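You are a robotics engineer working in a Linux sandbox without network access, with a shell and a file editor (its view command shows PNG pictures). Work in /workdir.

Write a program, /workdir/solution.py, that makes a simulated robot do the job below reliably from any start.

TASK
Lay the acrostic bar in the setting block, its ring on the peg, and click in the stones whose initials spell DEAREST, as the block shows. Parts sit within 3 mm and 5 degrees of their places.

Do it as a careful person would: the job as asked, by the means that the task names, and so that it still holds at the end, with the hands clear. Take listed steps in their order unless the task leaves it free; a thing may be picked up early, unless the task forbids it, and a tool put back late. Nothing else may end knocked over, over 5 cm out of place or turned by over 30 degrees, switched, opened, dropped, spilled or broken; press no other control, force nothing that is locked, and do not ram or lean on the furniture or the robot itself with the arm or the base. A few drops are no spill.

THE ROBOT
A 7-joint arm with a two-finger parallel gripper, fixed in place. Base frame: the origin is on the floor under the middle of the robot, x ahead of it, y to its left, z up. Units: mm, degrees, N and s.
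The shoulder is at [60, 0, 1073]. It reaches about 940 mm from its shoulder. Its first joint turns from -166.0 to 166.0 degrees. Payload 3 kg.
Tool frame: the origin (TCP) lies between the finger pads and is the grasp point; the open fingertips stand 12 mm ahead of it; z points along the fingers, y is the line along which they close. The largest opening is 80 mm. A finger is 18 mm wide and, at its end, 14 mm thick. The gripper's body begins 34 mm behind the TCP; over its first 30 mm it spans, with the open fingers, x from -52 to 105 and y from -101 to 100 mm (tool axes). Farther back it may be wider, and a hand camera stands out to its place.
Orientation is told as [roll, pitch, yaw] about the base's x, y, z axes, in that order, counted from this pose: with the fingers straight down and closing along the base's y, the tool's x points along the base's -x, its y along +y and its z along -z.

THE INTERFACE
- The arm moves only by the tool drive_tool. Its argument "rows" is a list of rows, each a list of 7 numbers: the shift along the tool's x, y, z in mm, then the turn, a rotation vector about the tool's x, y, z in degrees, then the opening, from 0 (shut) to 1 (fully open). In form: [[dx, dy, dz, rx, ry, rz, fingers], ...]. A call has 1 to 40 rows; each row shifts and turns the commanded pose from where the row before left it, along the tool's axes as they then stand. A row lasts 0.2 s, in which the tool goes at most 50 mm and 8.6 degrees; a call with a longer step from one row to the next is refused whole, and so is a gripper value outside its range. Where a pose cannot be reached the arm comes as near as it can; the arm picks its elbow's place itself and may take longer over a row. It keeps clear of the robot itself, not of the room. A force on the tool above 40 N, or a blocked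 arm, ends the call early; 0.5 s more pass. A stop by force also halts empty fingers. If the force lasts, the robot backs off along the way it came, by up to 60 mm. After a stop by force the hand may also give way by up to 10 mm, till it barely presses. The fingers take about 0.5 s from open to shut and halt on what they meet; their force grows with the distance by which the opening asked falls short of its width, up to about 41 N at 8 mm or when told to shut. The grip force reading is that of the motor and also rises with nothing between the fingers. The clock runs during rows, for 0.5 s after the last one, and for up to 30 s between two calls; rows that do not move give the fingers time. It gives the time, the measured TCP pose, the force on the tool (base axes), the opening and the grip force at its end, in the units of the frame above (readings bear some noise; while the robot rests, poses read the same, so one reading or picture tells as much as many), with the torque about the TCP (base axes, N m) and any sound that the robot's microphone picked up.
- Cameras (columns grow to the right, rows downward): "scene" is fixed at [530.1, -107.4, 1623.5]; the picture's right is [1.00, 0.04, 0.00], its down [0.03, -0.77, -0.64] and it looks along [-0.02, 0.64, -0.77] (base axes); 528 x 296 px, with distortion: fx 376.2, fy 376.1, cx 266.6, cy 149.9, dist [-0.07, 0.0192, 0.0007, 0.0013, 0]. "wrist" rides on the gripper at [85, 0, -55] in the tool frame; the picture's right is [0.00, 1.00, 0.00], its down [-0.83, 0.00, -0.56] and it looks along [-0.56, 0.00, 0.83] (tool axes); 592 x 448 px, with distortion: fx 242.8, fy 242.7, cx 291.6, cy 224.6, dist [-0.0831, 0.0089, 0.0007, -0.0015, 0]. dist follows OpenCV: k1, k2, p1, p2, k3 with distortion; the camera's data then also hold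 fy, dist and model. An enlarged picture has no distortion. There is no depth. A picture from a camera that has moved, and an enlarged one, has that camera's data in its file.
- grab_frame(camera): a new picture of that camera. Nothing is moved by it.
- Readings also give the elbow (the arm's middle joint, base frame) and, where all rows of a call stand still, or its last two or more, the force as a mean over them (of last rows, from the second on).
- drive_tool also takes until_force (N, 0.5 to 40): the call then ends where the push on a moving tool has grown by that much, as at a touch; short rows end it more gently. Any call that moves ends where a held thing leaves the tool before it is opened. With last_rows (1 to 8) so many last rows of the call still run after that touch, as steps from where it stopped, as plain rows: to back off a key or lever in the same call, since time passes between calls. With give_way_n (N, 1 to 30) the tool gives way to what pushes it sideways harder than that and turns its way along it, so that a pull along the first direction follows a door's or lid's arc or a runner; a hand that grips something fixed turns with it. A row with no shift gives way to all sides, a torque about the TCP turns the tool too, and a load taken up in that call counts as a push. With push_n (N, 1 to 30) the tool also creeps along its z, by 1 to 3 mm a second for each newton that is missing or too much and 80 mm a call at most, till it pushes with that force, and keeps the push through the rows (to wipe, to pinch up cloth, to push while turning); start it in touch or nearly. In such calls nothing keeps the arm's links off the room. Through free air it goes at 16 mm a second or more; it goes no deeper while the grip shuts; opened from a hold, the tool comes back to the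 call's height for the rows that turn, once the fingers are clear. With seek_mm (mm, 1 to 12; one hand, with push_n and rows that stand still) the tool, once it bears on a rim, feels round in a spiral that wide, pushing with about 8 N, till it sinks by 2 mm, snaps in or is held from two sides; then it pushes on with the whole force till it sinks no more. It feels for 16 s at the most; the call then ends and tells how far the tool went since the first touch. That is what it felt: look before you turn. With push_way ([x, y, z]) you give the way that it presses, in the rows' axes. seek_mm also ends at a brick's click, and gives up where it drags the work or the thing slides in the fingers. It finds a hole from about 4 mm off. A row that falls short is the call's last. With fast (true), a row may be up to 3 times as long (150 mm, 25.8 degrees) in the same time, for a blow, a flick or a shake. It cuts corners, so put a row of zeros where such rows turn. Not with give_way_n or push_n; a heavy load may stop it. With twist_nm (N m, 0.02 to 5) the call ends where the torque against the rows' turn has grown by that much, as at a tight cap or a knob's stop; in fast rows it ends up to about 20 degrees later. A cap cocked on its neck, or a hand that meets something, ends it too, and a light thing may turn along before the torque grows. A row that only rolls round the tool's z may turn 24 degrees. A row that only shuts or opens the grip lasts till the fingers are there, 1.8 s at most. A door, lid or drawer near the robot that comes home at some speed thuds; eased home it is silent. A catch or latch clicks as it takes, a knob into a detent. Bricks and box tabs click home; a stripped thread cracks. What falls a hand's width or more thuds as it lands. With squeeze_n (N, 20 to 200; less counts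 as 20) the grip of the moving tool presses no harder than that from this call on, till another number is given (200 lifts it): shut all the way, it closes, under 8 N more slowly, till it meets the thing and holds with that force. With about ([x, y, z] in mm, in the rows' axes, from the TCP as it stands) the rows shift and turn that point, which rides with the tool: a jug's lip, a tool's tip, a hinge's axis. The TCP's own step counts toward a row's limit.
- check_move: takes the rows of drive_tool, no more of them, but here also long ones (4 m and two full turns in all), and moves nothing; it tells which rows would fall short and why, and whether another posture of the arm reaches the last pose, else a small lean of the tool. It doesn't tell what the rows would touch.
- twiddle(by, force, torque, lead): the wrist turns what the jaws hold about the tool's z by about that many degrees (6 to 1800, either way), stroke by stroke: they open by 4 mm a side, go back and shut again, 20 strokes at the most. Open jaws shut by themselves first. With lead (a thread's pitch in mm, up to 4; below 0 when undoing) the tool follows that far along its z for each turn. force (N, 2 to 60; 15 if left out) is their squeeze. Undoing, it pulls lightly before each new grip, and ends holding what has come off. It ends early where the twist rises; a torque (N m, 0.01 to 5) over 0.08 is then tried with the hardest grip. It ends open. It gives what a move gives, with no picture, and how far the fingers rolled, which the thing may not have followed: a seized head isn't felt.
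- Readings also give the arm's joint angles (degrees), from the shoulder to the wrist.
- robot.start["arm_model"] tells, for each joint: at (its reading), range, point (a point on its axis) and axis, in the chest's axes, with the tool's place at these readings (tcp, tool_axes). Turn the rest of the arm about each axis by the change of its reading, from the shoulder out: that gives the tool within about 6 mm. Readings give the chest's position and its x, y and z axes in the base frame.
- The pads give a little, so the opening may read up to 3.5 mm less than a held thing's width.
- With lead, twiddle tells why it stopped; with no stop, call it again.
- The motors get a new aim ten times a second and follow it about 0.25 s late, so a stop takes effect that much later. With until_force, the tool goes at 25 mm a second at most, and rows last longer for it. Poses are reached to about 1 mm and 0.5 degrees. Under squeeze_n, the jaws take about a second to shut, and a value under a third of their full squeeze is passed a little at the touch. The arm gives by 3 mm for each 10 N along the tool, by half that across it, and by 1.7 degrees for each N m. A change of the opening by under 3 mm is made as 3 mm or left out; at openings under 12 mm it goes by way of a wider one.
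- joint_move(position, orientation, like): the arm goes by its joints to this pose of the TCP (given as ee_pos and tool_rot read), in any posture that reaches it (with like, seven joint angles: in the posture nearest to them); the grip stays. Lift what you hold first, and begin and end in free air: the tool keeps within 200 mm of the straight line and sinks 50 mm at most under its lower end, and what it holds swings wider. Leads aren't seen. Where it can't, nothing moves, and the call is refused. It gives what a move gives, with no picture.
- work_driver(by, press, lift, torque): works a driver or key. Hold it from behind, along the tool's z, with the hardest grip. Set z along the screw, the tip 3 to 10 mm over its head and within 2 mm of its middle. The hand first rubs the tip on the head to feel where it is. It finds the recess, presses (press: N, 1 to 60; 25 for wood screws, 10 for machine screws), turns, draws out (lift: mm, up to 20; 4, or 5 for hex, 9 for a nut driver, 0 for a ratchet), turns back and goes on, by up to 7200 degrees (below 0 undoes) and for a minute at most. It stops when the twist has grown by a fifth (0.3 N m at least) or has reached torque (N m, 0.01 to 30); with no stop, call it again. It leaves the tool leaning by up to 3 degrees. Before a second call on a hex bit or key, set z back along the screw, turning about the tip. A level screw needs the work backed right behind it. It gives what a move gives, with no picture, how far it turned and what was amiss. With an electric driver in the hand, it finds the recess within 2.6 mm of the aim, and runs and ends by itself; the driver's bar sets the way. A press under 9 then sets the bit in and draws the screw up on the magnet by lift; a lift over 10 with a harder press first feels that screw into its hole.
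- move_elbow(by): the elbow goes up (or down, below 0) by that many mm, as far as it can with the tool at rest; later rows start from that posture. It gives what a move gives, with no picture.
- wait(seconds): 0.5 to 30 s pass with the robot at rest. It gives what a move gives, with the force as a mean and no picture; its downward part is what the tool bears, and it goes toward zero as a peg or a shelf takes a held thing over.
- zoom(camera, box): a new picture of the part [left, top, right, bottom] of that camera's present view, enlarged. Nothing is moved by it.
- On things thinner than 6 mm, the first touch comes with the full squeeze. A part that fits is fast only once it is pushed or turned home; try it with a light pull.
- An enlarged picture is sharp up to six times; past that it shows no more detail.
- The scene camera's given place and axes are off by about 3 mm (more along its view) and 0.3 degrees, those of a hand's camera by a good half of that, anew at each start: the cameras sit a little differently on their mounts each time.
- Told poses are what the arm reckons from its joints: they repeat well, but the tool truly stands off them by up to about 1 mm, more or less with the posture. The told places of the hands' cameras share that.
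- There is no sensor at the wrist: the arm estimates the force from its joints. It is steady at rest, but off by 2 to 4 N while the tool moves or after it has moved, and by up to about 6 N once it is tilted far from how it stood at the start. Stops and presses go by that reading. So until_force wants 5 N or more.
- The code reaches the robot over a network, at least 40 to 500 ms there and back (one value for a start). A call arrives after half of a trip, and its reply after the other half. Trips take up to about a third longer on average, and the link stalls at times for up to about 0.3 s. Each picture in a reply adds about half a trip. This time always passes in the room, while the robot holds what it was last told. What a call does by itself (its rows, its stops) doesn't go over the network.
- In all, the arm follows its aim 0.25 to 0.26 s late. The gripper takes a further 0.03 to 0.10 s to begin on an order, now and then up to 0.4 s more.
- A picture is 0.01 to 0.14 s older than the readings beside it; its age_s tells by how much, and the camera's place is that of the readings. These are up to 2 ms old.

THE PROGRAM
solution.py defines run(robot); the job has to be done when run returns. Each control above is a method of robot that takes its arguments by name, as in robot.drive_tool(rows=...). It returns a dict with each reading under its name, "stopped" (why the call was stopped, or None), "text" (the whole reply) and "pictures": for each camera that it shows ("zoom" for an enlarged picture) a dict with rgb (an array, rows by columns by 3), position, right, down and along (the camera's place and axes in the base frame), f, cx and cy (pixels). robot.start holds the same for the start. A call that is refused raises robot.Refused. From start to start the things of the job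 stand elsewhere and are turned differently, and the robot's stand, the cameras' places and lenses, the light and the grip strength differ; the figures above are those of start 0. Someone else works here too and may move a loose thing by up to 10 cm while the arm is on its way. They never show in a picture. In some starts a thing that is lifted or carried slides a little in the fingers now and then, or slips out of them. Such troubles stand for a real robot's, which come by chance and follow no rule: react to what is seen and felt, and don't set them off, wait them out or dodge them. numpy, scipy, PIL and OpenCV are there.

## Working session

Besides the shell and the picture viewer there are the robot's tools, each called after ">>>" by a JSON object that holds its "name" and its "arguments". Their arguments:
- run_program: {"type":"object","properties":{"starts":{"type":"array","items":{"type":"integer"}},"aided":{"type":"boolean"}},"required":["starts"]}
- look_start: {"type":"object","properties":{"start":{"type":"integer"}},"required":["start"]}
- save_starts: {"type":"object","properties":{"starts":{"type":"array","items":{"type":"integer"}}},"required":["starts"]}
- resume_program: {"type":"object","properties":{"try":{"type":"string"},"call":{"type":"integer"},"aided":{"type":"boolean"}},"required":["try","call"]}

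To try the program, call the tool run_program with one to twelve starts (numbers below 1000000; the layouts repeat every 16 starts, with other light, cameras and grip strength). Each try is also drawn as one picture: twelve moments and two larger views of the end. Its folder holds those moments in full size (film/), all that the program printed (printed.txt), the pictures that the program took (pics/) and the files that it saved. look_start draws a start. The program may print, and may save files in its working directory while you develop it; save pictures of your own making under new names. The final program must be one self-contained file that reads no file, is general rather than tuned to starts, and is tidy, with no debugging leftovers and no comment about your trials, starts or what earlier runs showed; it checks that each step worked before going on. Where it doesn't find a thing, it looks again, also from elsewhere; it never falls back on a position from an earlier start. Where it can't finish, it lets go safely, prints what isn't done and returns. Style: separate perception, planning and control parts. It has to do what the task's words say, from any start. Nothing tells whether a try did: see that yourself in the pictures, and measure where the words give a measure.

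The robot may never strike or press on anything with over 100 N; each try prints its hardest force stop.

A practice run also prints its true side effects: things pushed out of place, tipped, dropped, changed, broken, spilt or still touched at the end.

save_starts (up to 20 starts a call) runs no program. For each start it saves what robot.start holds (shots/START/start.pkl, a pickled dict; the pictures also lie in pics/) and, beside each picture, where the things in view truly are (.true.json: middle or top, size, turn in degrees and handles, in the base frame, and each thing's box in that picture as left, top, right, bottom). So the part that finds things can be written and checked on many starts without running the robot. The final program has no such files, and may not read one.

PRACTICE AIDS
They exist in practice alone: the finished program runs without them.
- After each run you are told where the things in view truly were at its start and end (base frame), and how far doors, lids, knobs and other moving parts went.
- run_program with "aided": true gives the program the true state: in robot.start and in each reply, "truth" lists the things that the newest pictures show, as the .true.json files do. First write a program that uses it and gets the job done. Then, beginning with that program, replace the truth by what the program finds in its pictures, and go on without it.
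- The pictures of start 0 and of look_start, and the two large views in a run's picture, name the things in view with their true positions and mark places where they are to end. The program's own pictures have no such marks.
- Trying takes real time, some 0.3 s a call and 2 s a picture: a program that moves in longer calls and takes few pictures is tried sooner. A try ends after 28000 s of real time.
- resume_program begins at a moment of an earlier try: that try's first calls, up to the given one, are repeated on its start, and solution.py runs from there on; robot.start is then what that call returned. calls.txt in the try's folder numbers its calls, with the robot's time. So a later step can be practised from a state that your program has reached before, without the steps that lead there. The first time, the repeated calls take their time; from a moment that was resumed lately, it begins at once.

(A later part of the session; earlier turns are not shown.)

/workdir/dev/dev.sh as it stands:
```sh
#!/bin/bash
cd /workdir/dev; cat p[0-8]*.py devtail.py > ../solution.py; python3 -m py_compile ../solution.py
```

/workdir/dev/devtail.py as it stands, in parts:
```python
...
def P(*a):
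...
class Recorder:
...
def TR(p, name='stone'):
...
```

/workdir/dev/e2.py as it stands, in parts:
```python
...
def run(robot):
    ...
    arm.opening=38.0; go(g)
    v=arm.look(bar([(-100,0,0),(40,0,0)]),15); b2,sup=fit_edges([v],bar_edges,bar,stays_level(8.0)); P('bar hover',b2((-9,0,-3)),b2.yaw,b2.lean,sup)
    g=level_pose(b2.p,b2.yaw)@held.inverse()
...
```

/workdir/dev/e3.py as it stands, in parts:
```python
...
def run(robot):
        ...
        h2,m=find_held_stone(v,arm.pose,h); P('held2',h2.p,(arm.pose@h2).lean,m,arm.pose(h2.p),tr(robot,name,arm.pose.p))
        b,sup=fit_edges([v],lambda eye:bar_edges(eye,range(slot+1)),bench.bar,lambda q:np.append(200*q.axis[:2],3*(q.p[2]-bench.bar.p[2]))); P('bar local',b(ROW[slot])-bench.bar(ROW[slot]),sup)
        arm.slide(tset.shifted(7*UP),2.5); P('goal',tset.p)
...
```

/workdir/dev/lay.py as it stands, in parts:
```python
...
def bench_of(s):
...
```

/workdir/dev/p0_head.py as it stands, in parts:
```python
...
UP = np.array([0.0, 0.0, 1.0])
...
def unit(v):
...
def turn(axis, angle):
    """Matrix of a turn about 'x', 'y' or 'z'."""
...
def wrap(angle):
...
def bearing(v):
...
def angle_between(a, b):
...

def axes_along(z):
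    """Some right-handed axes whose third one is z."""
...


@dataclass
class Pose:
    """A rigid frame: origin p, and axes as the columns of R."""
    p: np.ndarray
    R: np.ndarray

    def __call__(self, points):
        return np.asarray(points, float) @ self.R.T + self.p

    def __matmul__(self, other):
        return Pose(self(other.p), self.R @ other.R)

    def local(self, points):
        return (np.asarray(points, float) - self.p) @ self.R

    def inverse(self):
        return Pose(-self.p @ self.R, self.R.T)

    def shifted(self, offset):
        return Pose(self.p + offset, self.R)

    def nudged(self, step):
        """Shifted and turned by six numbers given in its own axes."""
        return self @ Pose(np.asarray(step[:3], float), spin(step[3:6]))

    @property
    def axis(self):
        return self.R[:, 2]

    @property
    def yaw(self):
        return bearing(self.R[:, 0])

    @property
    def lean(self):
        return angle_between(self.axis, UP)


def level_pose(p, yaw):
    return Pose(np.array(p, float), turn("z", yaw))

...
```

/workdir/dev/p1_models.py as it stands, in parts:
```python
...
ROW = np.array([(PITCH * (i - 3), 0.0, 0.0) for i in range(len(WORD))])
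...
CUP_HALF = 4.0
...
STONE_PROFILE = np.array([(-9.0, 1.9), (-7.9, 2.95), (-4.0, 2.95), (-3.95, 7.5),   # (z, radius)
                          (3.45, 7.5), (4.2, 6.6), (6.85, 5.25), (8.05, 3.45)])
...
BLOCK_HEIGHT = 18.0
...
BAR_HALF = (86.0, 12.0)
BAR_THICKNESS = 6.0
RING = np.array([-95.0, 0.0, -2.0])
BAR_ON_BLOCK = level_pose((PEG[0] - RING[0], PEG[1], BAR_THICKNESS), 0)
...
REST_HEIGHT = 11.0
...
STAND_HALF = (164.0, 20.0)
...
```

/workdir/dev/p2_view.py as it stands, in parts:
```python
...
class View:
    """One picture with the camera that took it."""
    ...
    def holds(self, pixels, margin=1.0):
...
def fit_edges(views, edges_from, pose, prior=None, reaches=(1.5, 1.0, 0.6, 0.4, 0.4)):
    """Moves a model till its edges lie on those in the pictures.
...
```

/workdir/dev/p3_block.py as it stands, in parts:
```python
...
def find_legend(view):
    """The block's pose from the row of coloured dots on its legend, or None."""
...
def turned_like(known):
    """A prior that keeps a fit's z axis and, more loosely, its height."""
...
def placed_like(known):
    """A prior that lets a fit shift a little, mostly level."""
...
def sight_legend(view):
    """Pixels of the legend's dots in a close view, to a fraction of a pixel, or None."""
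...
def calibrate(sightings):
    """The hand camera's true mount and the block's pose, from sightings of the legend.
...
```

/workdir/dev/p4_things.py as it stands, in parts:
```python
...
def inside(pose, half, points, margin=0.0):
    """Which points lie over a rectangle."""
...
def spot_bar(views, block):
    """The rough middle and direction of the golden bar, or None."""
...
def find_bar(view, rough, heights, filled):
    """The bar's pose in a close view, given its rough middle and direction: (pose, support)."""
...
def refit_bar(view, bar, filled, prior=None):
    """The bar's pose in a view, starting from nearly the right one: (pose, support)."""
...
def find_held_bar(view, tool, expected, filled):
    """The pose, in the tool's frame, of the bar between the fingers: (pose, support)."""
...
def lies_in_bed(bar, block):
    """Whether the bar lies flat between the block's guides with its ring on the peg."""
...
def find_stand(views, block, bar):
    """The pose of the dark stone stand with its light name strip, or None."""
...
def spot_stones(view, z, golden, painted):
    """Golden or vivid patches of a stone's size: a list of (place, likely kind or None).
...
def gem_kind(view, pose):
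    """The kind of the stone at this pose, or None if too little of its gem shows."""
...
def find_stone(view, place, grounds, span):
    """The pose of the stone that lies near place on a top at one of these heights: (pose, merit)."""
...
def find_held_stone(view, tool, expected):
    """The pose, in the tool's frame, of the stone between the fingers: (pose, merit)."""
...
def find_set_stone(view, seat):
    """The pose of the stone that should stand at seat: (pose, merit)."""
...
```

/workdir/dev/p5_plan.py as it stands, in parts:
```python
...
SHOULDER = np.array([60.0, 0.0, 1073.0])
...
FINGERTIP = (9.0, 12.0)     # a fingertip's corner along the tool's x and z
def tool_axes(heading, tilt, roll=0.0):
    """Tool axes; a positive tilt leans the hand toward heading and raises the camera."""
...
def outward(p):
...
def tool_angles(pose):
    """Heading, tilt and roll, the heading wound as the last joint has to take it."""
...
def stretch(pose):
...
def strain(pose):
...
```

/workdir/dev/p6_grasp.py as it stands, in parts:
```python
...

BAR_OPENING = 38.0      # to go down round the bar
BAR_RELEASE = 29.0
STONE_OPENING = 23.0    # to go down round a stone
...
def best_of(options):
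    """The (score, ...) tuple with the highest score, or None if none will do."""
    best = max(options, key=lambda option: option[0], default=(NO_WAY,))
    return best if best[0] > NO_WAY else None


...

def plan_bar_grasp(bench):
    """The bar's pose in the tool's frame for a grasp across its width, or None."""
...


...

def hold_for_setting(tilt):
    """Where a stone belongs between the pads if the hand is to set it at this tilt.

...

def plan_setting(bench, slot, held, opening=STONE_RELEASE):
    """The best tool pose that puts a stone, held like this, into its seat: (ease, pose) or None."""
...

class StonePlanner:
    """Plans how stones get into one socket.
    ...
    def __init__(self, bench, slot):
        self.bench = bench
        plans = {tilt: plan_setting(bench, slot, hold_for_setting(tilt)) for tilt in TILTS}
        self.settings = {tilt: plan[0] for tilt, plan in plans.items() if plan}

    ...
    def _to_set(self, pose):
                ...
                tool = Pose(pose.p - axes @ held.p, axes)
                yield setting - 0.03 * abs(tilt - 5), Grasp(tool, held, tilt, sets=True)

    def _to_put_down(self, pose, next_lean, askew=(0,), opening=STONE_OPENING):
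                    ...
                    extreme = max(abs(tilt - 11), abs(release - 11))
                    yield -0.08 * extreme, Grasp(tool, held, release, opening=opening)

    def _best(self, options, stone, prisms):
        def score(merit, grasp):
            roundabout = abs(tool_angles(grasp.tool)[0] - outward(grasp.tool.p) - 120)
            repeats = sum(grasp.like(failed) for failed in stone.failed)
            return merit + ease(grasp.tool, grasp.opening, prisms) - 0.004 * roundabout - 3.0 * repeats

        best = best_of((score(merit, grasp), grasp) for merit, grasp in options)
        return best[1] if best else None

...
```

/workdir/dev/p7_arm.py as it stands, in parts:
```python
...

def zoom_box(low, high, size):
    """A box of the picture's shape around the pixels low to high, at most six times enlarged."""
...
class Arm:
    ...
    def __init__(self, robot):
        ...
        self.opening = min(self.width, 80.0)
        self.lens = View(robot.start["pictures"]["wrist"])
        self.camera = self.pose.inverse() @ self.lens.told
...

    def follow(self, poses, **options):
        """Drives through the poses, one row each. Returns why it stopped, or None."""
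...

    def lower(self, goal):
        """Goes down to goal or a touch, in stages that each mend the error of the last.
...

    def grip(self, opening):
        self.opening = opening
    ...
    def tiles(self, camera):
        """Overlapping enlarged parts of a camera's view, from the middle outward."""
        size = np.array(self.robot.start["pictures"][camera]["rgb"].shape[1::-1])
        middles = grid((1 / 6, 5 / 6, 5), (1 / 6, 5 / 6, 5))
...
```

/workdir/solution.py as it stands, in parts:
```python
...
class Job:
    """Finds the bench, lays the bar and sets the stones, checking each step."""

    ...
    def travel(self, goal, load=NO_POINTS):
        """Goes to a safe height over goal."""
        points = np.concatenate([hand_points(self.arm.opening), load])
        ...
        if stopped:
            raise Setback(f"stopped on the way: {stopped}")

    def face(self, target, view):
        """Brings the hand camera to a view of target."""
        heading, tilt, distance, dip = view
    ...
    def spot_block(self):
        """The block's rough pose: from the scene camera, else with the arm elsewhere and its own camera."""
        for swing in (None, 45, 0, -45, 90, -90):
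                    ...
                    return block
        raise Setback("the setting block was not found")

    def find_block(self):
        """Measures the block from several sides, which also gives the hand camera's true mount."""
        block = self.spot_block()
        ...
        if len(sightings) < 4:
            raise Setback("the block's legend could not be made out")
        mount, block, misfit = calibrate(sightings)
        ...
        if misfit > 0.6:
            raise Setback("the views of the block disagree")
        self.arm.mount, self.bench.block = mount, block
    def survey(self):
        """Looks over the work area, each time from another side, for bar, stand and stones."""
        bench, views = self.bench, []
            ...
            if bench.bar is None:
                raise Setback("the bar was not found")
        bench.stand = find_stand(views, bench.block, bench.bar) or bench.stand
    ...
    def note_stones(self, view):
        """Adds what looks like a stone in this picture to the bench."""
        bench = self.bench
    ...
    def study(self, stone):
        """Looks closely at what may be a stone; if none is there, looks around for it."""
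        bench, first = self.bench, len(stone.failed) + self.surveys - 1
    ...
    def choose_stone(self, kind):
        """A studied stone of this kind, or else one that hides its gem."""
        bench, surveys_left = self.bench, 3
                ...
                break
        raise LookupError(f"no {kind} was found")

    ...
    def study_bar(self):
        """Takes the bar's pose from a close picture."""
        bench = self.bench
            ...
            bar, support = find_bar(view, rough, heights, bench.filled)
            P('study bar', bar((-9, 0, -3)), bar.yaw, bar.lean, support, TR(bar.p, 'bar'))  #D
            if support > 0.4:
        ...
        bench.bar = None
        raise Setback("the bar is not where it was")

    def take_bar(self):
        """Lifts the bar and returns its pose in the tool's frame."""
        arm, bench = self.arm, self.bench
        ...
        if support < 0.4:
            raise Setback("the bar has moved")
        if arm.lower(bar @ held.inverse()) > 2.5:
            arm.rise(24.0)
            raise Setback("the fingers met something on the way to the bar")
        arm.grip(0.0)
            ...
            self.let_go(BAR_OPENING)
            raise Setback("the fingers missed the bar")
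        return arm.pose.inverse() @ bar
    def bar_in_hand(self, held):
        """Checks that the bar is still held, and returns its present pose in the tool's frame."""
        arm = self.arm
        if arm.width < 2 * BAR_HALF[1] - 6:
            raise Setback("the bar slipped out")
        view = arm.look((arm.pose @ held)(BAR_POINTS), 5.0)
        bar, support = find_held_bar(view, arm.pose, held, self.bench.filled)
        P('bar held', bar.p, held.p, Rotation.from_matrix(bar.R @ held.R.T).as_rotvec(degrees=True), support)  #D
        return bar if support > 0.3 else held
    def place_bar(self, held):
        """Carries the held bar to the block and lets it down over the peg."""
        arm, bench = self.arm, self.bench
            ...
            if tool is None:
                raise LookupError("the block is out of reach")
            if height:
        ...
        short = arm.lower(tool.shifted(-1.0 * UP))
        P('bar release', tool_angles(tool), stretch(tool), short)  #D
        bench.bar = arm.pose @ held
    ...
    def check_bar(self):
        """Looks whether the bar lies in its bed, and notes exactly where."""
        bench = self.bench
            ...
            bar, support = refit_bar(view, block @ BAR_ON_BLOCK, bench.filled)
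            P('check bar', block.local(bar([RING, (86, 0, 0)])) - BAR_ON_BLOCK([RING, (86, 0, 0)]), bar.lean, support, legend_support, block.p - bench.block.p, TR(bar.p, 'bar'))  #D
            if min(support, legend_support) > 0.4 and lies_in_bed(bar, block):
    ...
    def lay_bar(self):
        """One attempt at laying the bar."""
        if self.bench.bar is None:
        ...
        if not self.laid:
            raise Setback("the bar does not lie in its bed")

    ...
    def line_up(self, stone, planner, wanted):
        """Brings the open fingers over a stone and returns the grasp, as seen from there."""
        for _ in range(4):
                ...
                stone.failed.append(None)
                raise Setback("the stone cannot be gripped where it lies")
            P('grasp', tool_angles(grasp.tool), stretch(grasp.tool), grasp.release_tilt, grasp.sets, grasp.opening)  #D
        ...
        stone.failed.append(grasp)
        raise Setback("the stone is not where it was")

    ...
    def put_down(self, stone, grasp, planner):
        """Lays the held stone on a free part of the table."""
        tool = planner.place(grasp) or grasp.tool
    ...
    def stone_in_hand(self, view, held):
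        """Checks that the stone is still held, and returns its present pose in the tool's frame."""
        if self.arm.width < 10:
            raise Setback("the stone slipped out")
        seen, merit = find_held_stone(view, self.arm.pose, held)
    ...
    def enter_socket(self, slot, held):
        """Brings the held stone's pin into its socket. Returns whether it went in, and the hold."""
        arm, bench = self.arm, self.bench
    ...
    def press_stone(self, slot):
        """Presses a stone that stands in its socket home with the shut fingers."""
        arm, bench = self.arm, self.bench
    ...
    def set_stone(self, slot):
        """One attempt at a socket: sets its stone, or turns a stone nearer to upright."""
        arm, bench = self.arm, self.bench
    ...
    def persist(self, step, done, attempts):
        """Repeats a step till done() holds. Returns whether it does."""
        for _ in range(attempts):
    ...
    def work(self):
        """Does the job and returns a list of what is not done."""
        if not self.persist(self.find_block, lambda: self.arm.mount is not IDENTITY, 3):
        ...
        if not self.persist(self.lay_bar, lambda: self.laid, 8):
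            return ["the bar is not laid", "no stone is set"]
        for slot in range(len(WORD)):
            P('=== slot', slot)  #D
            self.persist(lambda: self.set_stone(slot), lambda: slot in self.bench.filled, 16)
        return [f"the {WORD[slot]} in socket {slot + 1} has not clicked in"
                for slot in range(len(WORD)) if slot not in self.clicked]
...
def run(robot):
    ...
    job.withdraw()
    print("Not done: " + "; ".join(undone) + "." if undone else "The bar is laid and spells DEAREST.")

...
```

```bash
cd /workdir/dev; python3 - <<'EOF'
import re
def sub(f,a,b,n=1):
    s=open(f).read(); assert s.count(a)>=1,(f,a); open(f,'w').write(s.replace(a,b) if n==0 else s.replace(a,b,n))

# geometry: drop unused helper
s=open('p0_head.py').read()
i=s.index('def axes_along'); j=s.index('@dataclass\nclass Pose')
open('p0_head.py','w').write(s[:i]+s[j:])
sub('p0_head.py','''    @property
    def axis(self):''','''    def turned_about(self, pivot, R):
        """Turned about a point, both given in its own axes."""
        return self @ Pose(pivot - R @ pivot, R)

    @property
    def axis(self):''')

# planning
s=open('p6_grasp.py').read()
i=s.index('def plan_bar_grasp'); j=s.index('def hold_for_setting')
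s=s[:i]+'''@dataclass
class Grasp:
    """A way to take a thing: the tool's pose, the thing's pose in it, the opening on the way down."""
    tool: Pose
    held: Pose
    opening: float
    release_tilt: float = 0.0
    sets: bool = False

    def like(self, other):
        return (abs(tool_angles(self.tool) - tool_angles(other.tool)) < (25, 12, 90)).all()


def plan_bar_grasp(bench):
    """The best grasp across the bar's width, or None.

    The fingers' sloping backs may come nearer to things than their tips to the bar.
    """
    prisms, options = bench.prisms(bench.bar), []
    for flip, along, lift, opening in itertools.product((0, 180), (-15, -35, 10, 30), (1.4, 2.8), BAR_OPENINGS):
        held = Pose(np.array([along, 0.0, FINGERTIP[1] - BAR_THICKNESS + lift]), tool_axes(flip, 0)).inverse()
        tool = bench.bar @ held.inverse()
        gap = min(room(tool(hand_points(opening)), prisms) + 1.2, opening / 2 - BAR_HALF[1], 5.0)
        if gap > 0.0:
            penalty = flip / 180 + abs(along + 15) / 20 + lift + strain(tool)
            options.append((gap - penalty, Grasp(tool, held, opening)))
    return best_of(options)


def plan_bar_release(block, held):
    """The tool pose in which the held bar, or a finger, touches down in the bed, or None.

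    Where upright fingers do not reach, the bar rolls on its lower edge as little as it must.
    """
    points = np.concatenate([hand_points(2 * BAR_HALF[1]), held(BAR_POINTS)])
    for roll in sorted(range(-24, 25), key=abs):
        edge = np.array([0.0, -math.copysign(BAR_HALF[1], roll), 1.0 - BAR_THICKNESS])
        tool = (block @ BAR_ON_BLOCK).turned_about(edge, turn("x", roll)) @ held.inverse()
        tool = tool.shifted((block.p[2] - tool(points)[:, 2].min()) * UP)
        if strain(tool) < math.inf:
            return tool
    return None


'''+s[j:]
i=s.index('def plan_setting'); j=s.index('class StonePlanner')
s=s[:i]+'''def ways_to_reach(bench, place, held, opening):
    """(ease, tool pose) for each heading with which held, a frame in the hand, gets upright to place."""
    prisms = bench.prisms(bench.bar)
    tools = [level_pose(place, bench.bar.yaw + yaw) @ held.inverse() for yaw in range(0, 360, 5)]
    return [(ease(tool, opening, prisms) - 0.002 * abs(tool_angles(tool)[0] - outward(tool.p) - 110), tool)
            for tool in tools]


def plan_setting(bench, slot, held):
    """The best tool pose that puts a stone, held like this, into its seat, or None."""
    return best_of(ways_to_reach(bench, bench.seat(slot), held, STONE_RELEASE))


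def plan_touch(bench, place):
    """The tool pose in which the shut fingers' lowest edge touches place, or None."""
    edge = np.array([1.0 - FINGERTIP[0], 0.0, FINGERTIP[1]])
    return best_of((score - 0.03 * tilt, tool) for tilt in TILTS if tilt >= 10
                   for score, tool in ways_to_reach(bench, place, Pose(edge, tool_axes(0.0, tilt).T), 0.0))


def plan_drag(bench):
    """The point of the bar's top at the end that is most out of place, and the shift it needs."""
    handles = np.array([(-80.0, 0.0, 0.0), (57.0, 0.0, 0.0)])
    shifts = ((bench.block @ BAR_ON_BLOCK)(handles) - bench.bar(handles)) * (1, 1, 0)
    worst = np.linalg.norm(shifts, axis=1).argmax()
    return bench.bar(handles[worst]), shifts[worst]


'''+s[j:]
s=s.replace('''BAR_OPENING = 38.0      # to go down round the bar
BAR_RELEASE = 29.0''','''BAR_OPENINGS = (36.0, 33.0, 30.0, 28.5, 27.0)   # to go down round the bar
BAR_RELEASE = 29.0''')
s=s.replace('''    """The (score, ...) tuple with the highest score, or None if none will do."""
    best = max(options, key=lambda option: option[0], default=(NO_WAY,))
    return best if best[0] > NO_WAY else None''','''    """Of (score, plan) pairs, the plan with the highest score, or None if none will do."""
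    score, plan = max(options, key=lambda option: option[0], default=(NO_WAY, None))
    return plan if score > NO_WAY else None''')
s=s.replace('''        plans = {tilt: plan_setting(bench, slot, hold_for_setting(tilt)) for tilt in TILTS}
        self.settings = {tilt: plan[0] for tilt, plan in plans.items() if plan}''','''        ways = {tilt: ways_to_reach(bench, bench.seat(slot), hold_for_setting(tilt), STONE_RELEASE)
                for tilt in TILTS}
        self.settings = {tilt: max(score for score, _ in options) for tilt, options in ways.items()}''')
s=s.replace("Grasp(tool, held, tilt, sets=True)","Grasp(tool, held, STONE_OPENING, tilt, sets=True)")
s=s.replace("Grasp(tool, held, release, opening=opening)","Grasp(tool, held, opening, release)")
s=s.replace('''        best = best_of((score(merit, grasp), grasp) for merit, grasp in options)
        return best[1] if best else None''','''        return best_of((score(merit, grasp), grasp) for merit, grasp in options)''')
open('p6_grasp.py','w').write(s)

# arm
s=open('p7_arm.py').read()
s=s.replace('''        self.lens = View(robot.start["pictures"]["wrist"])''','''        self.lens = self._frame("wrist")''')
s=s.replace('''    def follow(self''','''    def _frame(self, camera):
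        return View(self.robot.grab_frame(camera=camera)["pictures"][camera])

    @property
    def loaded(self):
        """Whether the fingers are shut on something."""
        return self.opening == 0.0 and self.width > 8.0

    def follow(self''')
i=s.index('    def lower'); j=s.index('    def grip')
s=s[:i]+'''    def settle(self, goal, step):
        """Goes to goal and mends the level error. Returns why it stopped, or None."""
        for _ in range(3):
            stopped = self.slide(goal, step, until_force=TOUCH)
            if stopped or np.linalg.norm((self.pose.p - goal.p)[:2]) < 0.5:
                break
        return stopped

    def lower(self, goal, clear, beyond=0.0):
        """Lines up at clear above goal, then goes down to beyond under it, or to a touch.

        Returns how far above goal the tool ends.
        """
        stopped = None
        if self.pose.p[2] > goal.p[2] + clear + 12.0:
            stopped = self.slide(goal.shifted((clear + 7.0) * UP), 8.0, until_force=TOUCH)
        if not (stopped or self.settle(goal.shifted(clear * UP), 4.0)):
            self.slide(goal.shifted(-beyond * UP), 1.6 if beyond else 2.5, until_force=TOUCH)
        return self.pose.p[2] - goal.p[2]

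    def push(self, force):
        """Pushes down with this force, then eases off.

        Under load the arm gives away from its shoulder, so the aim leans a little toward it.
        """
        way = -UP - 0.12 * turn("z", outward(self.pose.p))[:, 0]
        self.slide(self.pose.shifted((6.0 + 0.9 * force) * way), 1.0, until_force=force)

    def wipe(self, shift):
        """Shifts level while bearing down, which drags along what lies under the fingers."""
        self.slide(self.pose.shifted(shift), 1.0, push_n=TOUCH, push_way=(-UP @ self.pose.R).tolist())

'''+s[j:]
s=s.replace('''        size = np.array(self.robot.start["pictures"][camera]["rgb"].shape[1::-1])''','''        size = self._frame(camera).size''')
open('p7_arm.py','w').write(s)
EOF
cat > p8_job.py <<'EOF'

# ======================================================================
# Control: the job
# ======================================================================

# Views as (heading from the arm's direction, tilt, distance, dip).
LEGEND_VIEWS = ((180, 34, 220, 0), (180, 34, 150, 0), (180, 10, 150, 15), (135, 25, 170, -15),
                (90, 15, 170, 0), (30, -8, 170, -5), (-45, 0, 200, 10))
STONE_VIEWS = ((140, 12, 150, 5), (60, 5, 150, 5), (180, 25, 150, 0), (-30, 5, 160, 5))
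SURVEY_VIEWS = ((0, -5, 320, 2), (180, 15, 300, 5), (90, 5, 320, 5), (-80, 5, 320, 5))
WORK_AREA = ((-400.0, -260.0), (400.0, 100.0))  # where stones are sought (block frame)
FAIR_FIT, SURE_FIT = 0.38, 0.55
PUSHES = (19.0, 27.0, 33.0)


class Job:
    """Finds the bench, lays the bar and sets the stones, checking each step."""

    def __init__(self, robot):
        self.robot = robot
        self.arm = Arm(robot)
        self.home = self.arm.pose
        self.bench = None
        self.located = False
        self.laid = False
        self.clicked = set()
        self.surveys = 0
        self.blanks = []

    # ---- moving

    def travel(self, goal, load=NO_POINTS):
        """Goes to a safe height over goal."""
        points = np.concatenate([hand_points(self.arm.opening), load])
        stopped = self.arm.follow(route(self.arm.pose, goal, points, self.bench))
        if stopped:
            raise Setback(f"stopped on the way: {stopped}")

    def face(self, target, view):
        """Brings the hand camera to a view of target."""
        heading, tilt, distance, dip = view
        self.travel(view_pose(self.arm.camera, target, distance, outward(target) + heading, tilt, dip))

    def let_go(self, opening):
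        self.arm.grip(opening)
        self.arm.rise(24.0)

    def free_hand(self):
        """Lets down whatever the fingers still hold, right where they are."""
        arm = self.arm
        if arm.loaded:
            arm.slide(arm.pose.shifted((self.bench.table - arm.pose.p[2]) * UP), 2.5, until_force=TOUCH)
            self.let_go(arm.width + 6.0)

    # ---- finding things

    def spot_block(self):
        """The block's rough pose: from the scene camera, else with the arm elsewhere and its own camera."""
        for swing in (None, 45, 0, -45, 90, -90):
            cameras = ["scene"]
            if swing is not None:
                place = SHOULDER + turn("z", swing) @ (450.0, 0.0, 0.0)
                self.arm.slide(Pose(place, tool_axes(swing, 0.0)), 40.0)
                cameras.insert(0, "wrist")
            for view in itertools.chain(*map(self.arm.tiles, cameras)):
                block = find_legend(view)
                if block:
                    return block
        raise Setback("the setting block was not found")

    def find_block(self):
        """Measures the block from several sides, which also gives the hand camera's true mount."""
        block = self.spot_block()
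        self.bench = replace(self.bench, block=block) if self.bench else Bench(block)
        self.arm.opening = 80.0
        sightings = []
        for view in LEGEND_VIEWS:
            self.face(self.bench.block.p, view)
            picture = self.arm.look(self.bench.block(ROW[1:]), 12.0 if sightings else 40.0)
            sighting = sight_legend(picture)
            if sighting:
                sightings.append((picture, *sighting))
                self.bench.block = level_pose(sighting[0].p, sighting[0].yaw)
        if len(sightings) < 4:
            raise Setback("the block's legend could not be made out")
        mount, block, misfit = calibrate(sightings)
        P('calib', len(sightings), mount.p, block.p, block.yaw, misfit)  #D
        if misfit > 0.6:
            raise Setback("the views of the block disagree")
        self.arm.mount, self.bench.block, self.located = mount, block, True

    def survey(self):
        """Looks over the work area, each time from another side, for bar, stand and stones."""
        bench, views = self.bench, []
        heading, tilt, distance, dip = SURVEY_VIEWS[self.surveys % len(SURVEY_VIEWS)]
        self.surveys += 1
        self.arm.opening = 80.0
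        stops = sorted((-255, -85, 85, 255), reverse=bool(bench.block.local(self.arm.pose.p)[0] > 0))
        for x in stops:
            target = bench.on_table(x, -60).p
            self.travel(view_pose(self.arm.camera, target, distance, bench.block.yaw + 90 + heading, tilt, dip))
            views += [self.arm.look(bench.on_table(x, y, 8)(grid((-115, 115, 2), (-90, 90, 2), (0, 0, 1))), 0.0)
                      for y in (-140, 10)]
        bench.bar = bench.bar or spot_bar(views, bench.block)
        if bench.bar is None:
            raise Setback("the bar was not found")
        bench.stand = find_stand(views, bench.block, bench.bar) or bench.stand
        bench.stones, self.blanks = [], []
        for view in views:
            self.note_stones(view)
        P('survey', [(s.kind, np.round(bench.block.local(s.pose.p)[:2]).tolist()) for s in bench.stones], bench.stand and bench.stand.p)  #D

    def note_stones(self, view):
        """Adds what looks like a stone in this picture to the bench."""
        bench = self.bench
        golden = [bench.bar(grid((-108, 103, 2), (-16, 16, 2), (-6, 0, 2)))]
        painted = [bench.block(grid((-76, 76, 2), (-6, 6, 2), (0, 0, 1)))]
        painted += [bench.seat(slot) + grid((-9, 9, 2), (-9, 9, 2), (-4, 9, 2)) for slot in bench.filled]
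        for place, kind in spot_stones(view, bench.table + 11, golden, painted):
            where = bench.block.local(place)[:2]
            if (where < WORK_AREA[0]).any() or (where > WORK_AREA[1]).any():
                continue
            if any(np.linalg.norm((place - blank)[:2]) < 10 for blank in self.blanks):
                continue
            same = [stone for stone in bench.stones if np.linalg.norm((stone.pose.p - place)[:2]) < 14]
            if not same:
                bench.stones.append(Stone(level_pose(place, 0), kind))
            elif kind and not same[0].kind and not same[0].studied:
                same[0].pose, same[0].kind = level_pose(place, 0), kind

    def sight_stone(self, place, span):
        """The stone within span of place, from a close picture: (merit, pose, kind or None)."""
        view = self.arm.look(place, span + 15.0)
        pose, merit = find_stone(view, place, self.bench.grounds(place), span)
        P('measure', pose.p, pose.lean, bearing(pose.axis), merit, gem_kind(view, pose), TR(pose.p))  #D
        return merit, pose, gem_kind(view, pose)

    def study(self, stone):
        """Looks closely at what may be a stone; if none is there, looks around for it."""
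        bench, place, first = self.bench, stone.pose.p, len(stone.failed) + self.surveys - 1
        self.arm.opening = 60.0
        sights = []
        for count in range(first, first + 2):
            self.face(place, STONE_VIEWS[count % len(STONE_VIEWS)])
            sights.append(self.sight_stone(place, 16.0))
            merit, pose, kind = max(sights, key=lambda sight: sight[0] + 0.1 * bool(sight[2]))
            if merit > SURE_FIT and (kind or pose.lean > 110):
                break
        bench.stones.remove(stone)
        if merit < FAIR_FIT:
            self.blanks.append(place)
            self.face(place, (140, 10, 260, 5))
            self.note_stones(self.arm.look(place, 125.0))
        elif all(np.linalg.norm(bench.seat(slot) - pose.p) > 6 for slot in bench.filled):
            stone.pose, stone.kind, stone.studied = pose, kind, True
            bench.stones = [other for other in bench.stones if np.linalg.norm(other.pose.p - pose.p) > 12] + [stone]

    def choose_stone(self, kind):
        """A studied stone of this kind, or else one that hides its gem."""
        bench, surveys_left = self.bench, 3

        def rank(stone):
            in_stand = bool(bench.stand and inside(bench.stand, STAND_HALF, stone.pose.p))
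            return (len(stone.failed) // 2, stone.kind != kind, in_stand, stone.studied,
                    np.linalg.norm(stone.pose.p - self.arm.pose.p))

        for _ in range(40):
            likely = [stone for stone in bench.stones if stone.kind in (kind, None)]
            stone = min(likely or [stone for stone in bench.stones if not stone.studied], key=rank, default=None)
            if stone and stone.studied:
                return stone
            if stone:
                self.study(stone)
            elif surveys_left:
                surveys_left -= 1
                self.survey()
            else:
                break
        raise Impasse(f"no {kind} was found")

    # ---- the bar

    def study_bar(self):
        """Takes the bar's pose from a close picture."""
        bench = self.bench
        rough = level_pose(bench.bar.p, bench.block.yaw + wrap(2 * (bench.bar.yaw - bench.block.yaw)) / 2)
        heights = [bench.table + BAR_THICKNESS + h for h in (0, REST_HEIGHT, BLOCK_HEIGHT, BLOCK_HEIGHT + 4)]
        self.arm.opening = 80.0
        for heading, tilt in ((90, 0), (270, 20)):
            self.travel(view_pose(self.arm.camera, rough.p, 180.0, rough.yaw + heading, tilt, 8.0))
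            view = self.arm.look(rough([(-100, 0, 0), (100, 0, 0)]), 22.0)
            bar, support = find_bar(view, rough, heights, bench.filled)
            P('study bar', bar((-9, 0, -3)), bar.yaw, bar.lean, support, TR(bar.p, 'bar'))  #D
            if support > FAIR_FIT:
                bench.bar = bar
                if bench.rest is None:
                    bench.rest = level_pose((*bar.p[:2], bench.table + REST_HEIGHT), bar.yaw)
                return
        bench.bar = None
        raise Setback("the bar is not where it was")

    def take_bar(self, grasp):
        """Lifts the bar and returns its pose in the tool's frame."""
        arm, bench = self.arm, self.bench
        arm.opening = grasp.opening
        self.travel(grasp.tool)
        bar, support = refit_bar(arm.look(bench.bar(BAR_POINTS), 5.0), bench.bar, bench.filled, turned_like(bench.bar))
        P('bar hover', bar((-9, 0, -3)), bar.yaw, bar.lean, support, grasp.opening, grasp.held.p)  #D
        if support < FAIR_FIT:
            raise Setback("the bar has moved")
        if arm.lower(bar @ grasp.held.inverse(), 8.0) > 2.0:
            raise Setback("the fingers met something on the way to the bar")
        arm.grip(0.0)
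        if abs(arm.width - 2 * BAR_HALF[1]) > 3.5:
            self.let_go(grasp.opening)
            raise Setback("the fingers missed the bar")
        return arm.pose.inverse() @ bar

    def bar_in_hand(self, held):
        """Checks that the bar is still held, and returns its present pose in the tool's frame."""
        arm = self.arm
        if not arm.loaded:
            raise Setback("the bar slipped out")
        bar, support = find_held_bar(arm.look((arm.pose @ held)(BAR_POINTS), 5.0), arm.pose, held, self.bench.filled)
        P('bar held', bar.p, held.p, Rotation.from_matrix(bar.R @ held.R.T).as_rotvec(degrees=True), support)  #D
        return bar if support > FAIR_FIT else held

    def place_bar(self, held):
        """Carries the held bar to the block and lets it down over the peg."""
        arm, bench = self.arm, self.bench

        def release_pose():
            tool = plan_bar_release(bench.block, held)
            if tool is None:
                raise Impasse("the block is out of reach")
            return tool

        bench.bar = None
        self.travel(release_pose(), held(BAR_POINTS))
        held = self.bar_in_hand(held)
        for _ in range(3):
            arm.slide(release_pose().shifted(15.0 * UP), 6.0, until_force=TOUCH)
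            held = self.bar_in_hand(held)
            short = arm.lower(release_pose(), 8.5, 25.0)
            P('bar release', tool_angles(release_pose()), stretch(arm.pose), short, bench.block.local(arm.pose.p) - bench.block.local(release_pose().p))  #D
            if short < 2.0:
                break
        bench.bar = arm.pose @ held
        self.let_go(BAR_RELEASE)

    def drag_bar(self):
        """Slides the bar toward its bed under the shut fingers, where they cannot get round it."""
        handle, shift = plan_drag(self.bench)
        tool = plan_touch(self.bench, handle)
        if tool is None:
            raise Setback("the bar cannot be reached where it lies")
        P('drag', handle, shift, tool_angles(tool))  #D
        self.arm.opening = 0.0
        self.travel(tool)
        self.arm.lower(tool, 6.0, 10.0)
        self.arm.wipe(shift + 1.5 * unit(shift))
        self.arm.rise(24.0)

    def bed_views(self):
        """Pictures of the bed from both sides, each with the block's pose in it."""
        bench = self.bench
        bed, seen = bench.block @ BAR_ON_BLOCK, False
        self.arm.opening = 80.0
        for heading, tilt in ((90, 0), (270, 25)):
            self.travel(view_pose(self.arm.camera, bed.p, 170.0, bed.yaw + heading, tilt))
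            view = self.arm.look(bed(grid((-105, 90, 2), (-38, 12, 2), (-3, -3, 1))), 5.0)
            block, support = fit_edges([view], legend_edges, bench.block, turned_like(bench.block),
                                       (3.0, 2.0, 1.0, 0.6, 0.4, 0.4))
            P('bed view', support, block.p - bench.block.p)  #D
            if support > 0.25:
                seen = True
                yield view, block
        self.located = seen

    def check_bar(self):
        """Looks whether the bar lies in its bed, and notes exactly where."""
        bench = self.bench
        for view, block in self.bed_views():
            bar, support = refit_bar(view, block @ BAR_ON_BLOCK, bench.filled)
            P('check bar', block.local(bar([RING, (86, 0, 0)])) - BAR_ON_BLOCK([RING, (86, 0, 0)]), bar.lean, support, TR(bar.p, 'bar'))  #D
            if support > FAIR_FIT and lies_in_bed(bar, block):
                on_block = block.inverse() @ bar
                bench.block = level_pose((*block.p[:2], bench.block.p[2]), block.yaw)
                bench.bar = bench.block @ level_pose((*on_block.p[:2], BAR_THICKNESS), on_block.yaw)
                return True
        return False

    def lay_bar(self):
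        """One attempt at laying the bar."""
        if not self.located:
            self.find_block()
        bench = self.bench
        if bench.bar is None:
            self.survey()
        self.study_bar()
        if not lies_in_bed(bench.bar, bench.block):
            grasp = plan_bar_grasp(bench)
            if grasp:
                self.place_bar(self.take_bar(grasp))
            else:
                self.drag_bar()
        self.laid = self.check_bar()
        if not self.laid:
            raise Setback("the bar does not lie in its bed")

    # ---- the stones

    def line_up(self, stone, planner, wanted):
        """Brings the open fingers over a stone and returns the grasp, as seen from there."""
        for _ in range(4):
            grasp = planner.grasp(stone, wanted)
            if grasp is None:
                break
            P('grasp', tool_angles(grasp.tool), stretch(grasp.tool), grasp.release_tilt, grasp.sets, grasp.opening)  #D
            self.arm.opening = grasp.opening
            self.travel(grasp.tool)
            before = stone.pose
            merit, pose, _ = self.sight_stone(before.p, 8.0)
            if merit < FAIR_FIT:
                break
            stone.pose = pose
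            if np.linalg.norm(pose.p - before.p) < 4 and angle_between(pose.axis, before.axis) < 12:
                return replace(grasp, tool=grasp.tool.shifted(pose.p - before.p))
        stone.studied = False
        stone.failed.append(grasp)
        raise Setback("the stone is not where it was" if grasp else "the stone cannot be gripped where it lies")

    def take_stone(self, stone, grasp):
        arm = self.arm
        stone.studied = False
        if arm.lower(grasp.tool, 10.0) < 2.0:
            arm.grip(0.0)
            if arm.loaded:
                self.bench.stones.remove(stone)
                return
            arm.grip(grasp.opening)
        stone.failed.append(grasp)
        raise Setback("the fingers did not get the stone")

    def put_down(self, grasp, planner):
        """Lays the held stone on a free part of the table."""
        tool = planner.place(grasp) or grasp.tool
        P('place', tool.p, tool_angles(tool))  #D
        self.travel(tool, grasp.held(STONE_POINTS))
        self.arm.lower(tool, 7.0, 0.5)
        self.let_go(STONE_OPENING)

    def stone_in_hand(self, view, held):
        """Checks that the stone is still held, and returns its present pose in the tool's frame."""
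        if not self.arm.loaded:
            raise Setback("the stone slipped out")
        seen, merit = find_held_stone(view, self.arm.pose, held)
        swing = wrap(math.degrees(math.atan2(seen.axis[0], -seen.axis[2]) - math.atan2(held.axis[0], -held.axis[2])))
        P('held', seen.p, held.p, swing, merit)  #D
        if merit < FAIR_FIT:
            return held
        return Pose(seen.p * (1, 0, 1), turn("y", -swing) @ held.R if abs(swing) > 6 else held.R)

    def enter_socket(self, slot, held):
        """Brings the held stone's pin into its socket. Returns whether it went in, and the hold."""
        arm, bench = self.arm, self.bench
        for attempt in range(4):
            tool = plan_setting(bench, slot, held)
            if tool is None:
                break
            if attempt == 0 or angle_between(tool.R[:, 0], arm.pose.R[:, 0]) > 8:
                self.travel(tool, held(STONE_POINTS))
            arm.slide(tool.shifted(12.0 * UP), 6.0, until_force=TOUCH)
            view = arm.look([arm.pose(held.p), bench.seat(slot)], 26.0)
            was, held = held, self.stone_in_hand(view, held)
            if angle_between(held.axis, was.axis) > 1 or np.linalg.norm(held.p - was.p) > 2.5:
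                continue
            bar, support = refit_bar(view, bench.bar, bench.filled | {slot}, placed_like(bench.bar))
            P('bar local', bar(ROW[slot]) - bench.bar(ROW[slot]), support, tool_angles(tool), stretch(tool))  #D
            seat = bar(ROW[slot] + CUP_HALF * UP) if support > 0.3 else bench.seat(slot)
            short = arm.lower(Pose(seat - tool.R @ held.p, tool.R), 7.0, 10.0)
            P('entered', arm.pose(held.p) - seat)  #D
            if not arm.loaded:
                raise Setback("the stone slipped out")
            if abs(short) < 3.3:
                return True, held
        return False, held

    def push_home(self, slot, snaps):
        """Pushes down, harder each time, till a snap has been heard."""
        for force in PUSHES:
            if self.arm.snaps == snaps:
                self.arm.push(force)
        if self.arm.snaps > snaps:
            self.clicked.add(slot)

    def press_stone(self, slot):
        """Presses a stone that stands in its socket home with the shut fingers."""
        arm, bench = self.arm, self.bench
        tool = plan_touch(replace(bench, filled=bench.filled - {slot}), bench.seat(slot) + STONE_PROFILE[-1, 0] * UP)
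        if tool is None:
            raise Impasse("the stone cannot be pressed")
        snaps, arm.opening = arm.snaps, 0.0
        self.travel(tool)
        arm.lower(tool, 7.0, 3.0)
        self.push_home(slot, snaps)
        arm.rise(24.0)

    def check_stone(self, slot):
        """Looks whether a stone stands in this socket; if so, it also shows how the bar has shifted."""
        seat = self.bench.seat(slot)
        pose, merit = find_set_stone(self.arm.look(seat, 22.0), seat)
        P('set?', pose.p - seat, pose.lean, merit, TR(seat))  #D
        stands = merit > FAIR_FIT and pose.lean < 12 and np.linalg.norm(pose.p - seat) < 3.5
        if stands:
            self.bench.bar = self.bench.bar.shifted((0.7, 0.7, 0.0) * (pose.p - seat))
        return stands

    def carry_stone(self, stone, grasp, planner, slot):
        """Takes the held stone to its socket, or else to the table. Returns whether it is in the socket."""
        snaps = self.arm.snaps
        entered, held = self.enter_socket(slot, grasp.held) if grasp.sets else (False, grasp.held)
        if entered:
            self.push_home(slot, snaps)
            self.let_go(STONE_RELEASE)
            if self.check_stone(slot) or slot in self.clicked:
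                return True
        else:
            self.put_down(replace(grasp, held=held), planner)
        if grasp.sets:
            stone.failed.append(grasp)
            self.laid = False
        return False

    def set_stone(self, slot):
        """One attempt at a socket: sets its stone, or turns a stone nearer to upright."""
        self.laid = self.laid or self.check_bar()
        if not self.laid:
            self.lay_bar()
        bench = self.bench
        if slot in bench.filled:
            self.press_stone(slot)
            return
        stone = self.choose_stone(WORD[slot])
        planner = StonePlanner(bench, slot)
        grasp = self.line_up(stone, planner, stone.kind == WORD[slot])
        self.take_stone(stone, grasp)
        try:
            if self.carry_stone(stone, grasp, planner, slot):
                bench.filled.add(slot)
        finally:
            if slot not in bench.filled:
                stone.pose = level_pose((*self.arm.pose(grasp.held.p)[:2], bench.table + 11), 0)
                bench.stones.append(stone)

    # ---- the whole

    def persist(self, step, done, attempts):
        """Repeats a step till done() holds. Returns whether it does."""
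        for _ in range(attempts):
            if done():
                break
            try:
                step()
            except (Setback, self.robot.Refused) as setback:
                print(f"Setback: {setback}.")
                P('SETBACK', setback)  #D
                self.free_hand()
                if isinstance(setback, Impasse):
                    break
        return done()

    def work(self):
        """Does the job and returns a list of what is not done."""
        if not self.persist(self.find_block, lambda: self.located, 3):
            return ["the setting block was not found"]
        if not self.persist(self.lay_bar, lambda: self.laid, 10):
            return ["the bar is not laid", "no stone is set"]
        for slot in range(len(WORD)):
            P('=== slot', slot)  #D
            self.persist(lambda: self.set_stone(slot), lambda: slot in self.clicked, 16)
        self.laid = self.check_bar()
        undone = [] if self.persist(self.lay_bar, lambda: self.laid, 4) else ["the bar is not in its bed"]
        return undone + [f"the {WORD[slot]} in socket {slot + 1} has not clicked in"
                         for slot in range(len(WORD)) if slot not in self.clicked]

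    def withdraw(self):
        if self.bench:
            self.travel(self.home)


def run(robot):
    robot = Recorder(robot)  #D
    job = Job(robot)
    undone = job.work()
    job.withdraw()
    print("Not done: " + "; ".join(undone) + "." if undone else "The bar is laid and spells DEAREST.")
EOF
python3 - <<'EOF'
f='/workdir/dev/p7_arm.py'; s=open(f).read()
s=s.replace('''def zoom_box''','''class Impasse(Setback):
    """Retrying the step would not help."""


def zoom_box''')
open(f,'w').write(s)
f='/workdir/dev/p6_grasp.py'; s=open(f).read()
s=s.replace("repeats = sum(grasp.like(failed) for failed in stone.failed)","repeats = sum(grasp.like(failed) for failed in stone.failed if failed)")
open(f,'w').write(s)
EOF
./dev.sh
cat > b1.py <<'EOF'
from lay import *
for s in (1,3,5,6,8,10,12,13,14,15):
    B,T=bench_of(s); t=time.time()
    g=plan_bar_grasp(B)
    r=plan_bar_release(B.block,g.held) if g else None
    print(s, g and (g.opening,g.held.p.round(1),tool_angles(g.tool).round()), r and tool_angles(r).round(), round(time.time()-t,2))
    if s in (3,6):
        B.bar=B.block@BAR_ON_BLOCK
        for slot in range(7):
            pl=StonePlanner(B,slot); print('  ',slot,{k:round(v,1) for k,v in pl.settings.items() if v>NO_WAY})
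            tt=plan_touch(B,B.seat(slot)+8*UP); print('     touch',tt and tool_angles(tt).round())
            B.filled.add(slot)
EOF
python3 b1.py
```

```text
1 (33.0, array([-15. ,   0. ,   7.4]), array([-46.,   0.,   0.])) [-45.   0.   0.] 0.06
3 (36.0, array([-15. ,   0. ,   7.4]), array([-44.,   0.,   0.])) [-45.   0.  15.] 0.05
   0 {20: np.float64(3.0), 25: np.float64(3.8), 30: np.float64(4.4), 35: np.float64(4.4), 40: np.float64(4.5)}
     touch [215.  25.   0.]
   1 {25: np.float64(0.0), 30: np.float64(1.4)}
     touch [195.  30.   0.]
   2 {25: np.float64(0.1), 30: np.float64(1.4)}
     touch [190.  30.   0.]
   3 {25: np.float64(0.0), 30: np.float64(1.5)}
     touch [195.  30.   0.]
   4 {25: np.float64(-0.0), 30: np.float64(1.5)}
     touch [195.  30.   0.]
   5 {25: np.float64(-0.1), 30: np.float64(1.4)}
     touch [195.  30.   0.]
   6 {30: np.float64(0.5)}
     touch [185.  35.   0.]
5 (30.0, array([-15. ,   0. ,   7.4]), array([-44.,   0.,   0.])) [-45.   0.   0.] 0.05
6 (36.0, array([-15. ,   0. ,   7.4]), array([-43.,   0.,   0.])) [-45.   0.   2.] 0.06
   0 {-15: np.float64(4.4), -10: np.float64(4.4), -5: np.float64(3.7), 0: np.float64(2.8), 5: np.float64(3.9), 10: np.float64(4.5), 15: np.float64(4.5), 20: np.float64(4.5), 25: np.float64(4.5), 30: np.float64(4.5), 35: np.float64(4.5), 40: np.float64(4.5)}
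     touch [180.  10.   0.]
   1 {-15: np.float64(4.2), -10: np.float64(3.7), -5: np.float64(3.0), 5: np.float64(3.2), 10: np.float64(4.0), 15: np.float64(4.5), 20: np.float64(4.5), 25: np.float64(4.5), 30: np.float64(4.5), 35: np.float64(4.1)}
     touch [185.  10.   0.]
   2 {-15: np.float64(4.2), -10: np.float64(3.5), -5: np.float64(2.8), 5: np.float64(3.0), 10: np.float64(3.9), 15: np.float64(4.5), 20: np.float64(4.5), 25: np.float64(4.5), 30: np.float64(4.5), 35: np.float64(4.2)}
     touch [190.  10.   0.]
   3 {-15: np.float64(4.2), -10: np.float64(3.4), -5: np.float64(2.5), 5: np.float64(2.8), 10: np.float64(3.7), 15: np.float64(4.5), 20: np.float64(4.5), 25: np.float64(4.5), 30: np.float64(4.5), 35: np.float64(1.1)}
     touch [170.  15.   0.]
   4 {-15: np.float64(4.0), -10: np.float64(3.2), -5: np.float64(1.5), 5: np.float64(1.8), 10: np.float64(3.5), 15: np.float64(4.3), 20: np.float64(4.5), 25: np.float64(4.5), 30: np.float64(4.5)}
     touch [170.  15.   0.]
   5 {-15: np.float64(3.8), -10: np.float64(2.9), 10: np.float64(3.2), 15: np.float64(4.1), 20: np.float64(4.5), 25: np.float64(4.5), 30: np.float64(4.5)}
     touch [180.  15.   0.]
   6 {-15: np.float64(3.5), -10: np.float64(2.6), 10: np.float64(2.9), 15: np.float64(3.8), 20: np.float64(4.5), 25: np.float64(4.5), 30: np.float64(4.5)}
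     touch [190.  15.   0.]
8 (27.0, array([-15. ,   0. ,   7.4]), array([-46.,   0.,   0.])) [-45.   0.   2.] 0.05
10 (36.0, array([-15. ,   0. ,   7.4]), array([-46.,   0.,   0.])) [-45.   0.   0.] 0.06
12 (36.0, array([-15. ,   0. ,   7.4]), array([-88.,   0.,   0.])) [-90.   0.   0.] 0.06
13 (27.0, array([15. , -0. ,  7.4]), array([136.,   0.,   0.])) [135.   0.   0.] 0.06
14 (36.0, array([-15. ,   0. ,   7.4]), array([-46.,   0.,   0.])) [-45.   0.   0.] 0.05
15 (30.0, array([-15. ,   0. ,   7.4]), array([-47.,   0.,   0.])) [-45.   0.   0.] 0.06
```

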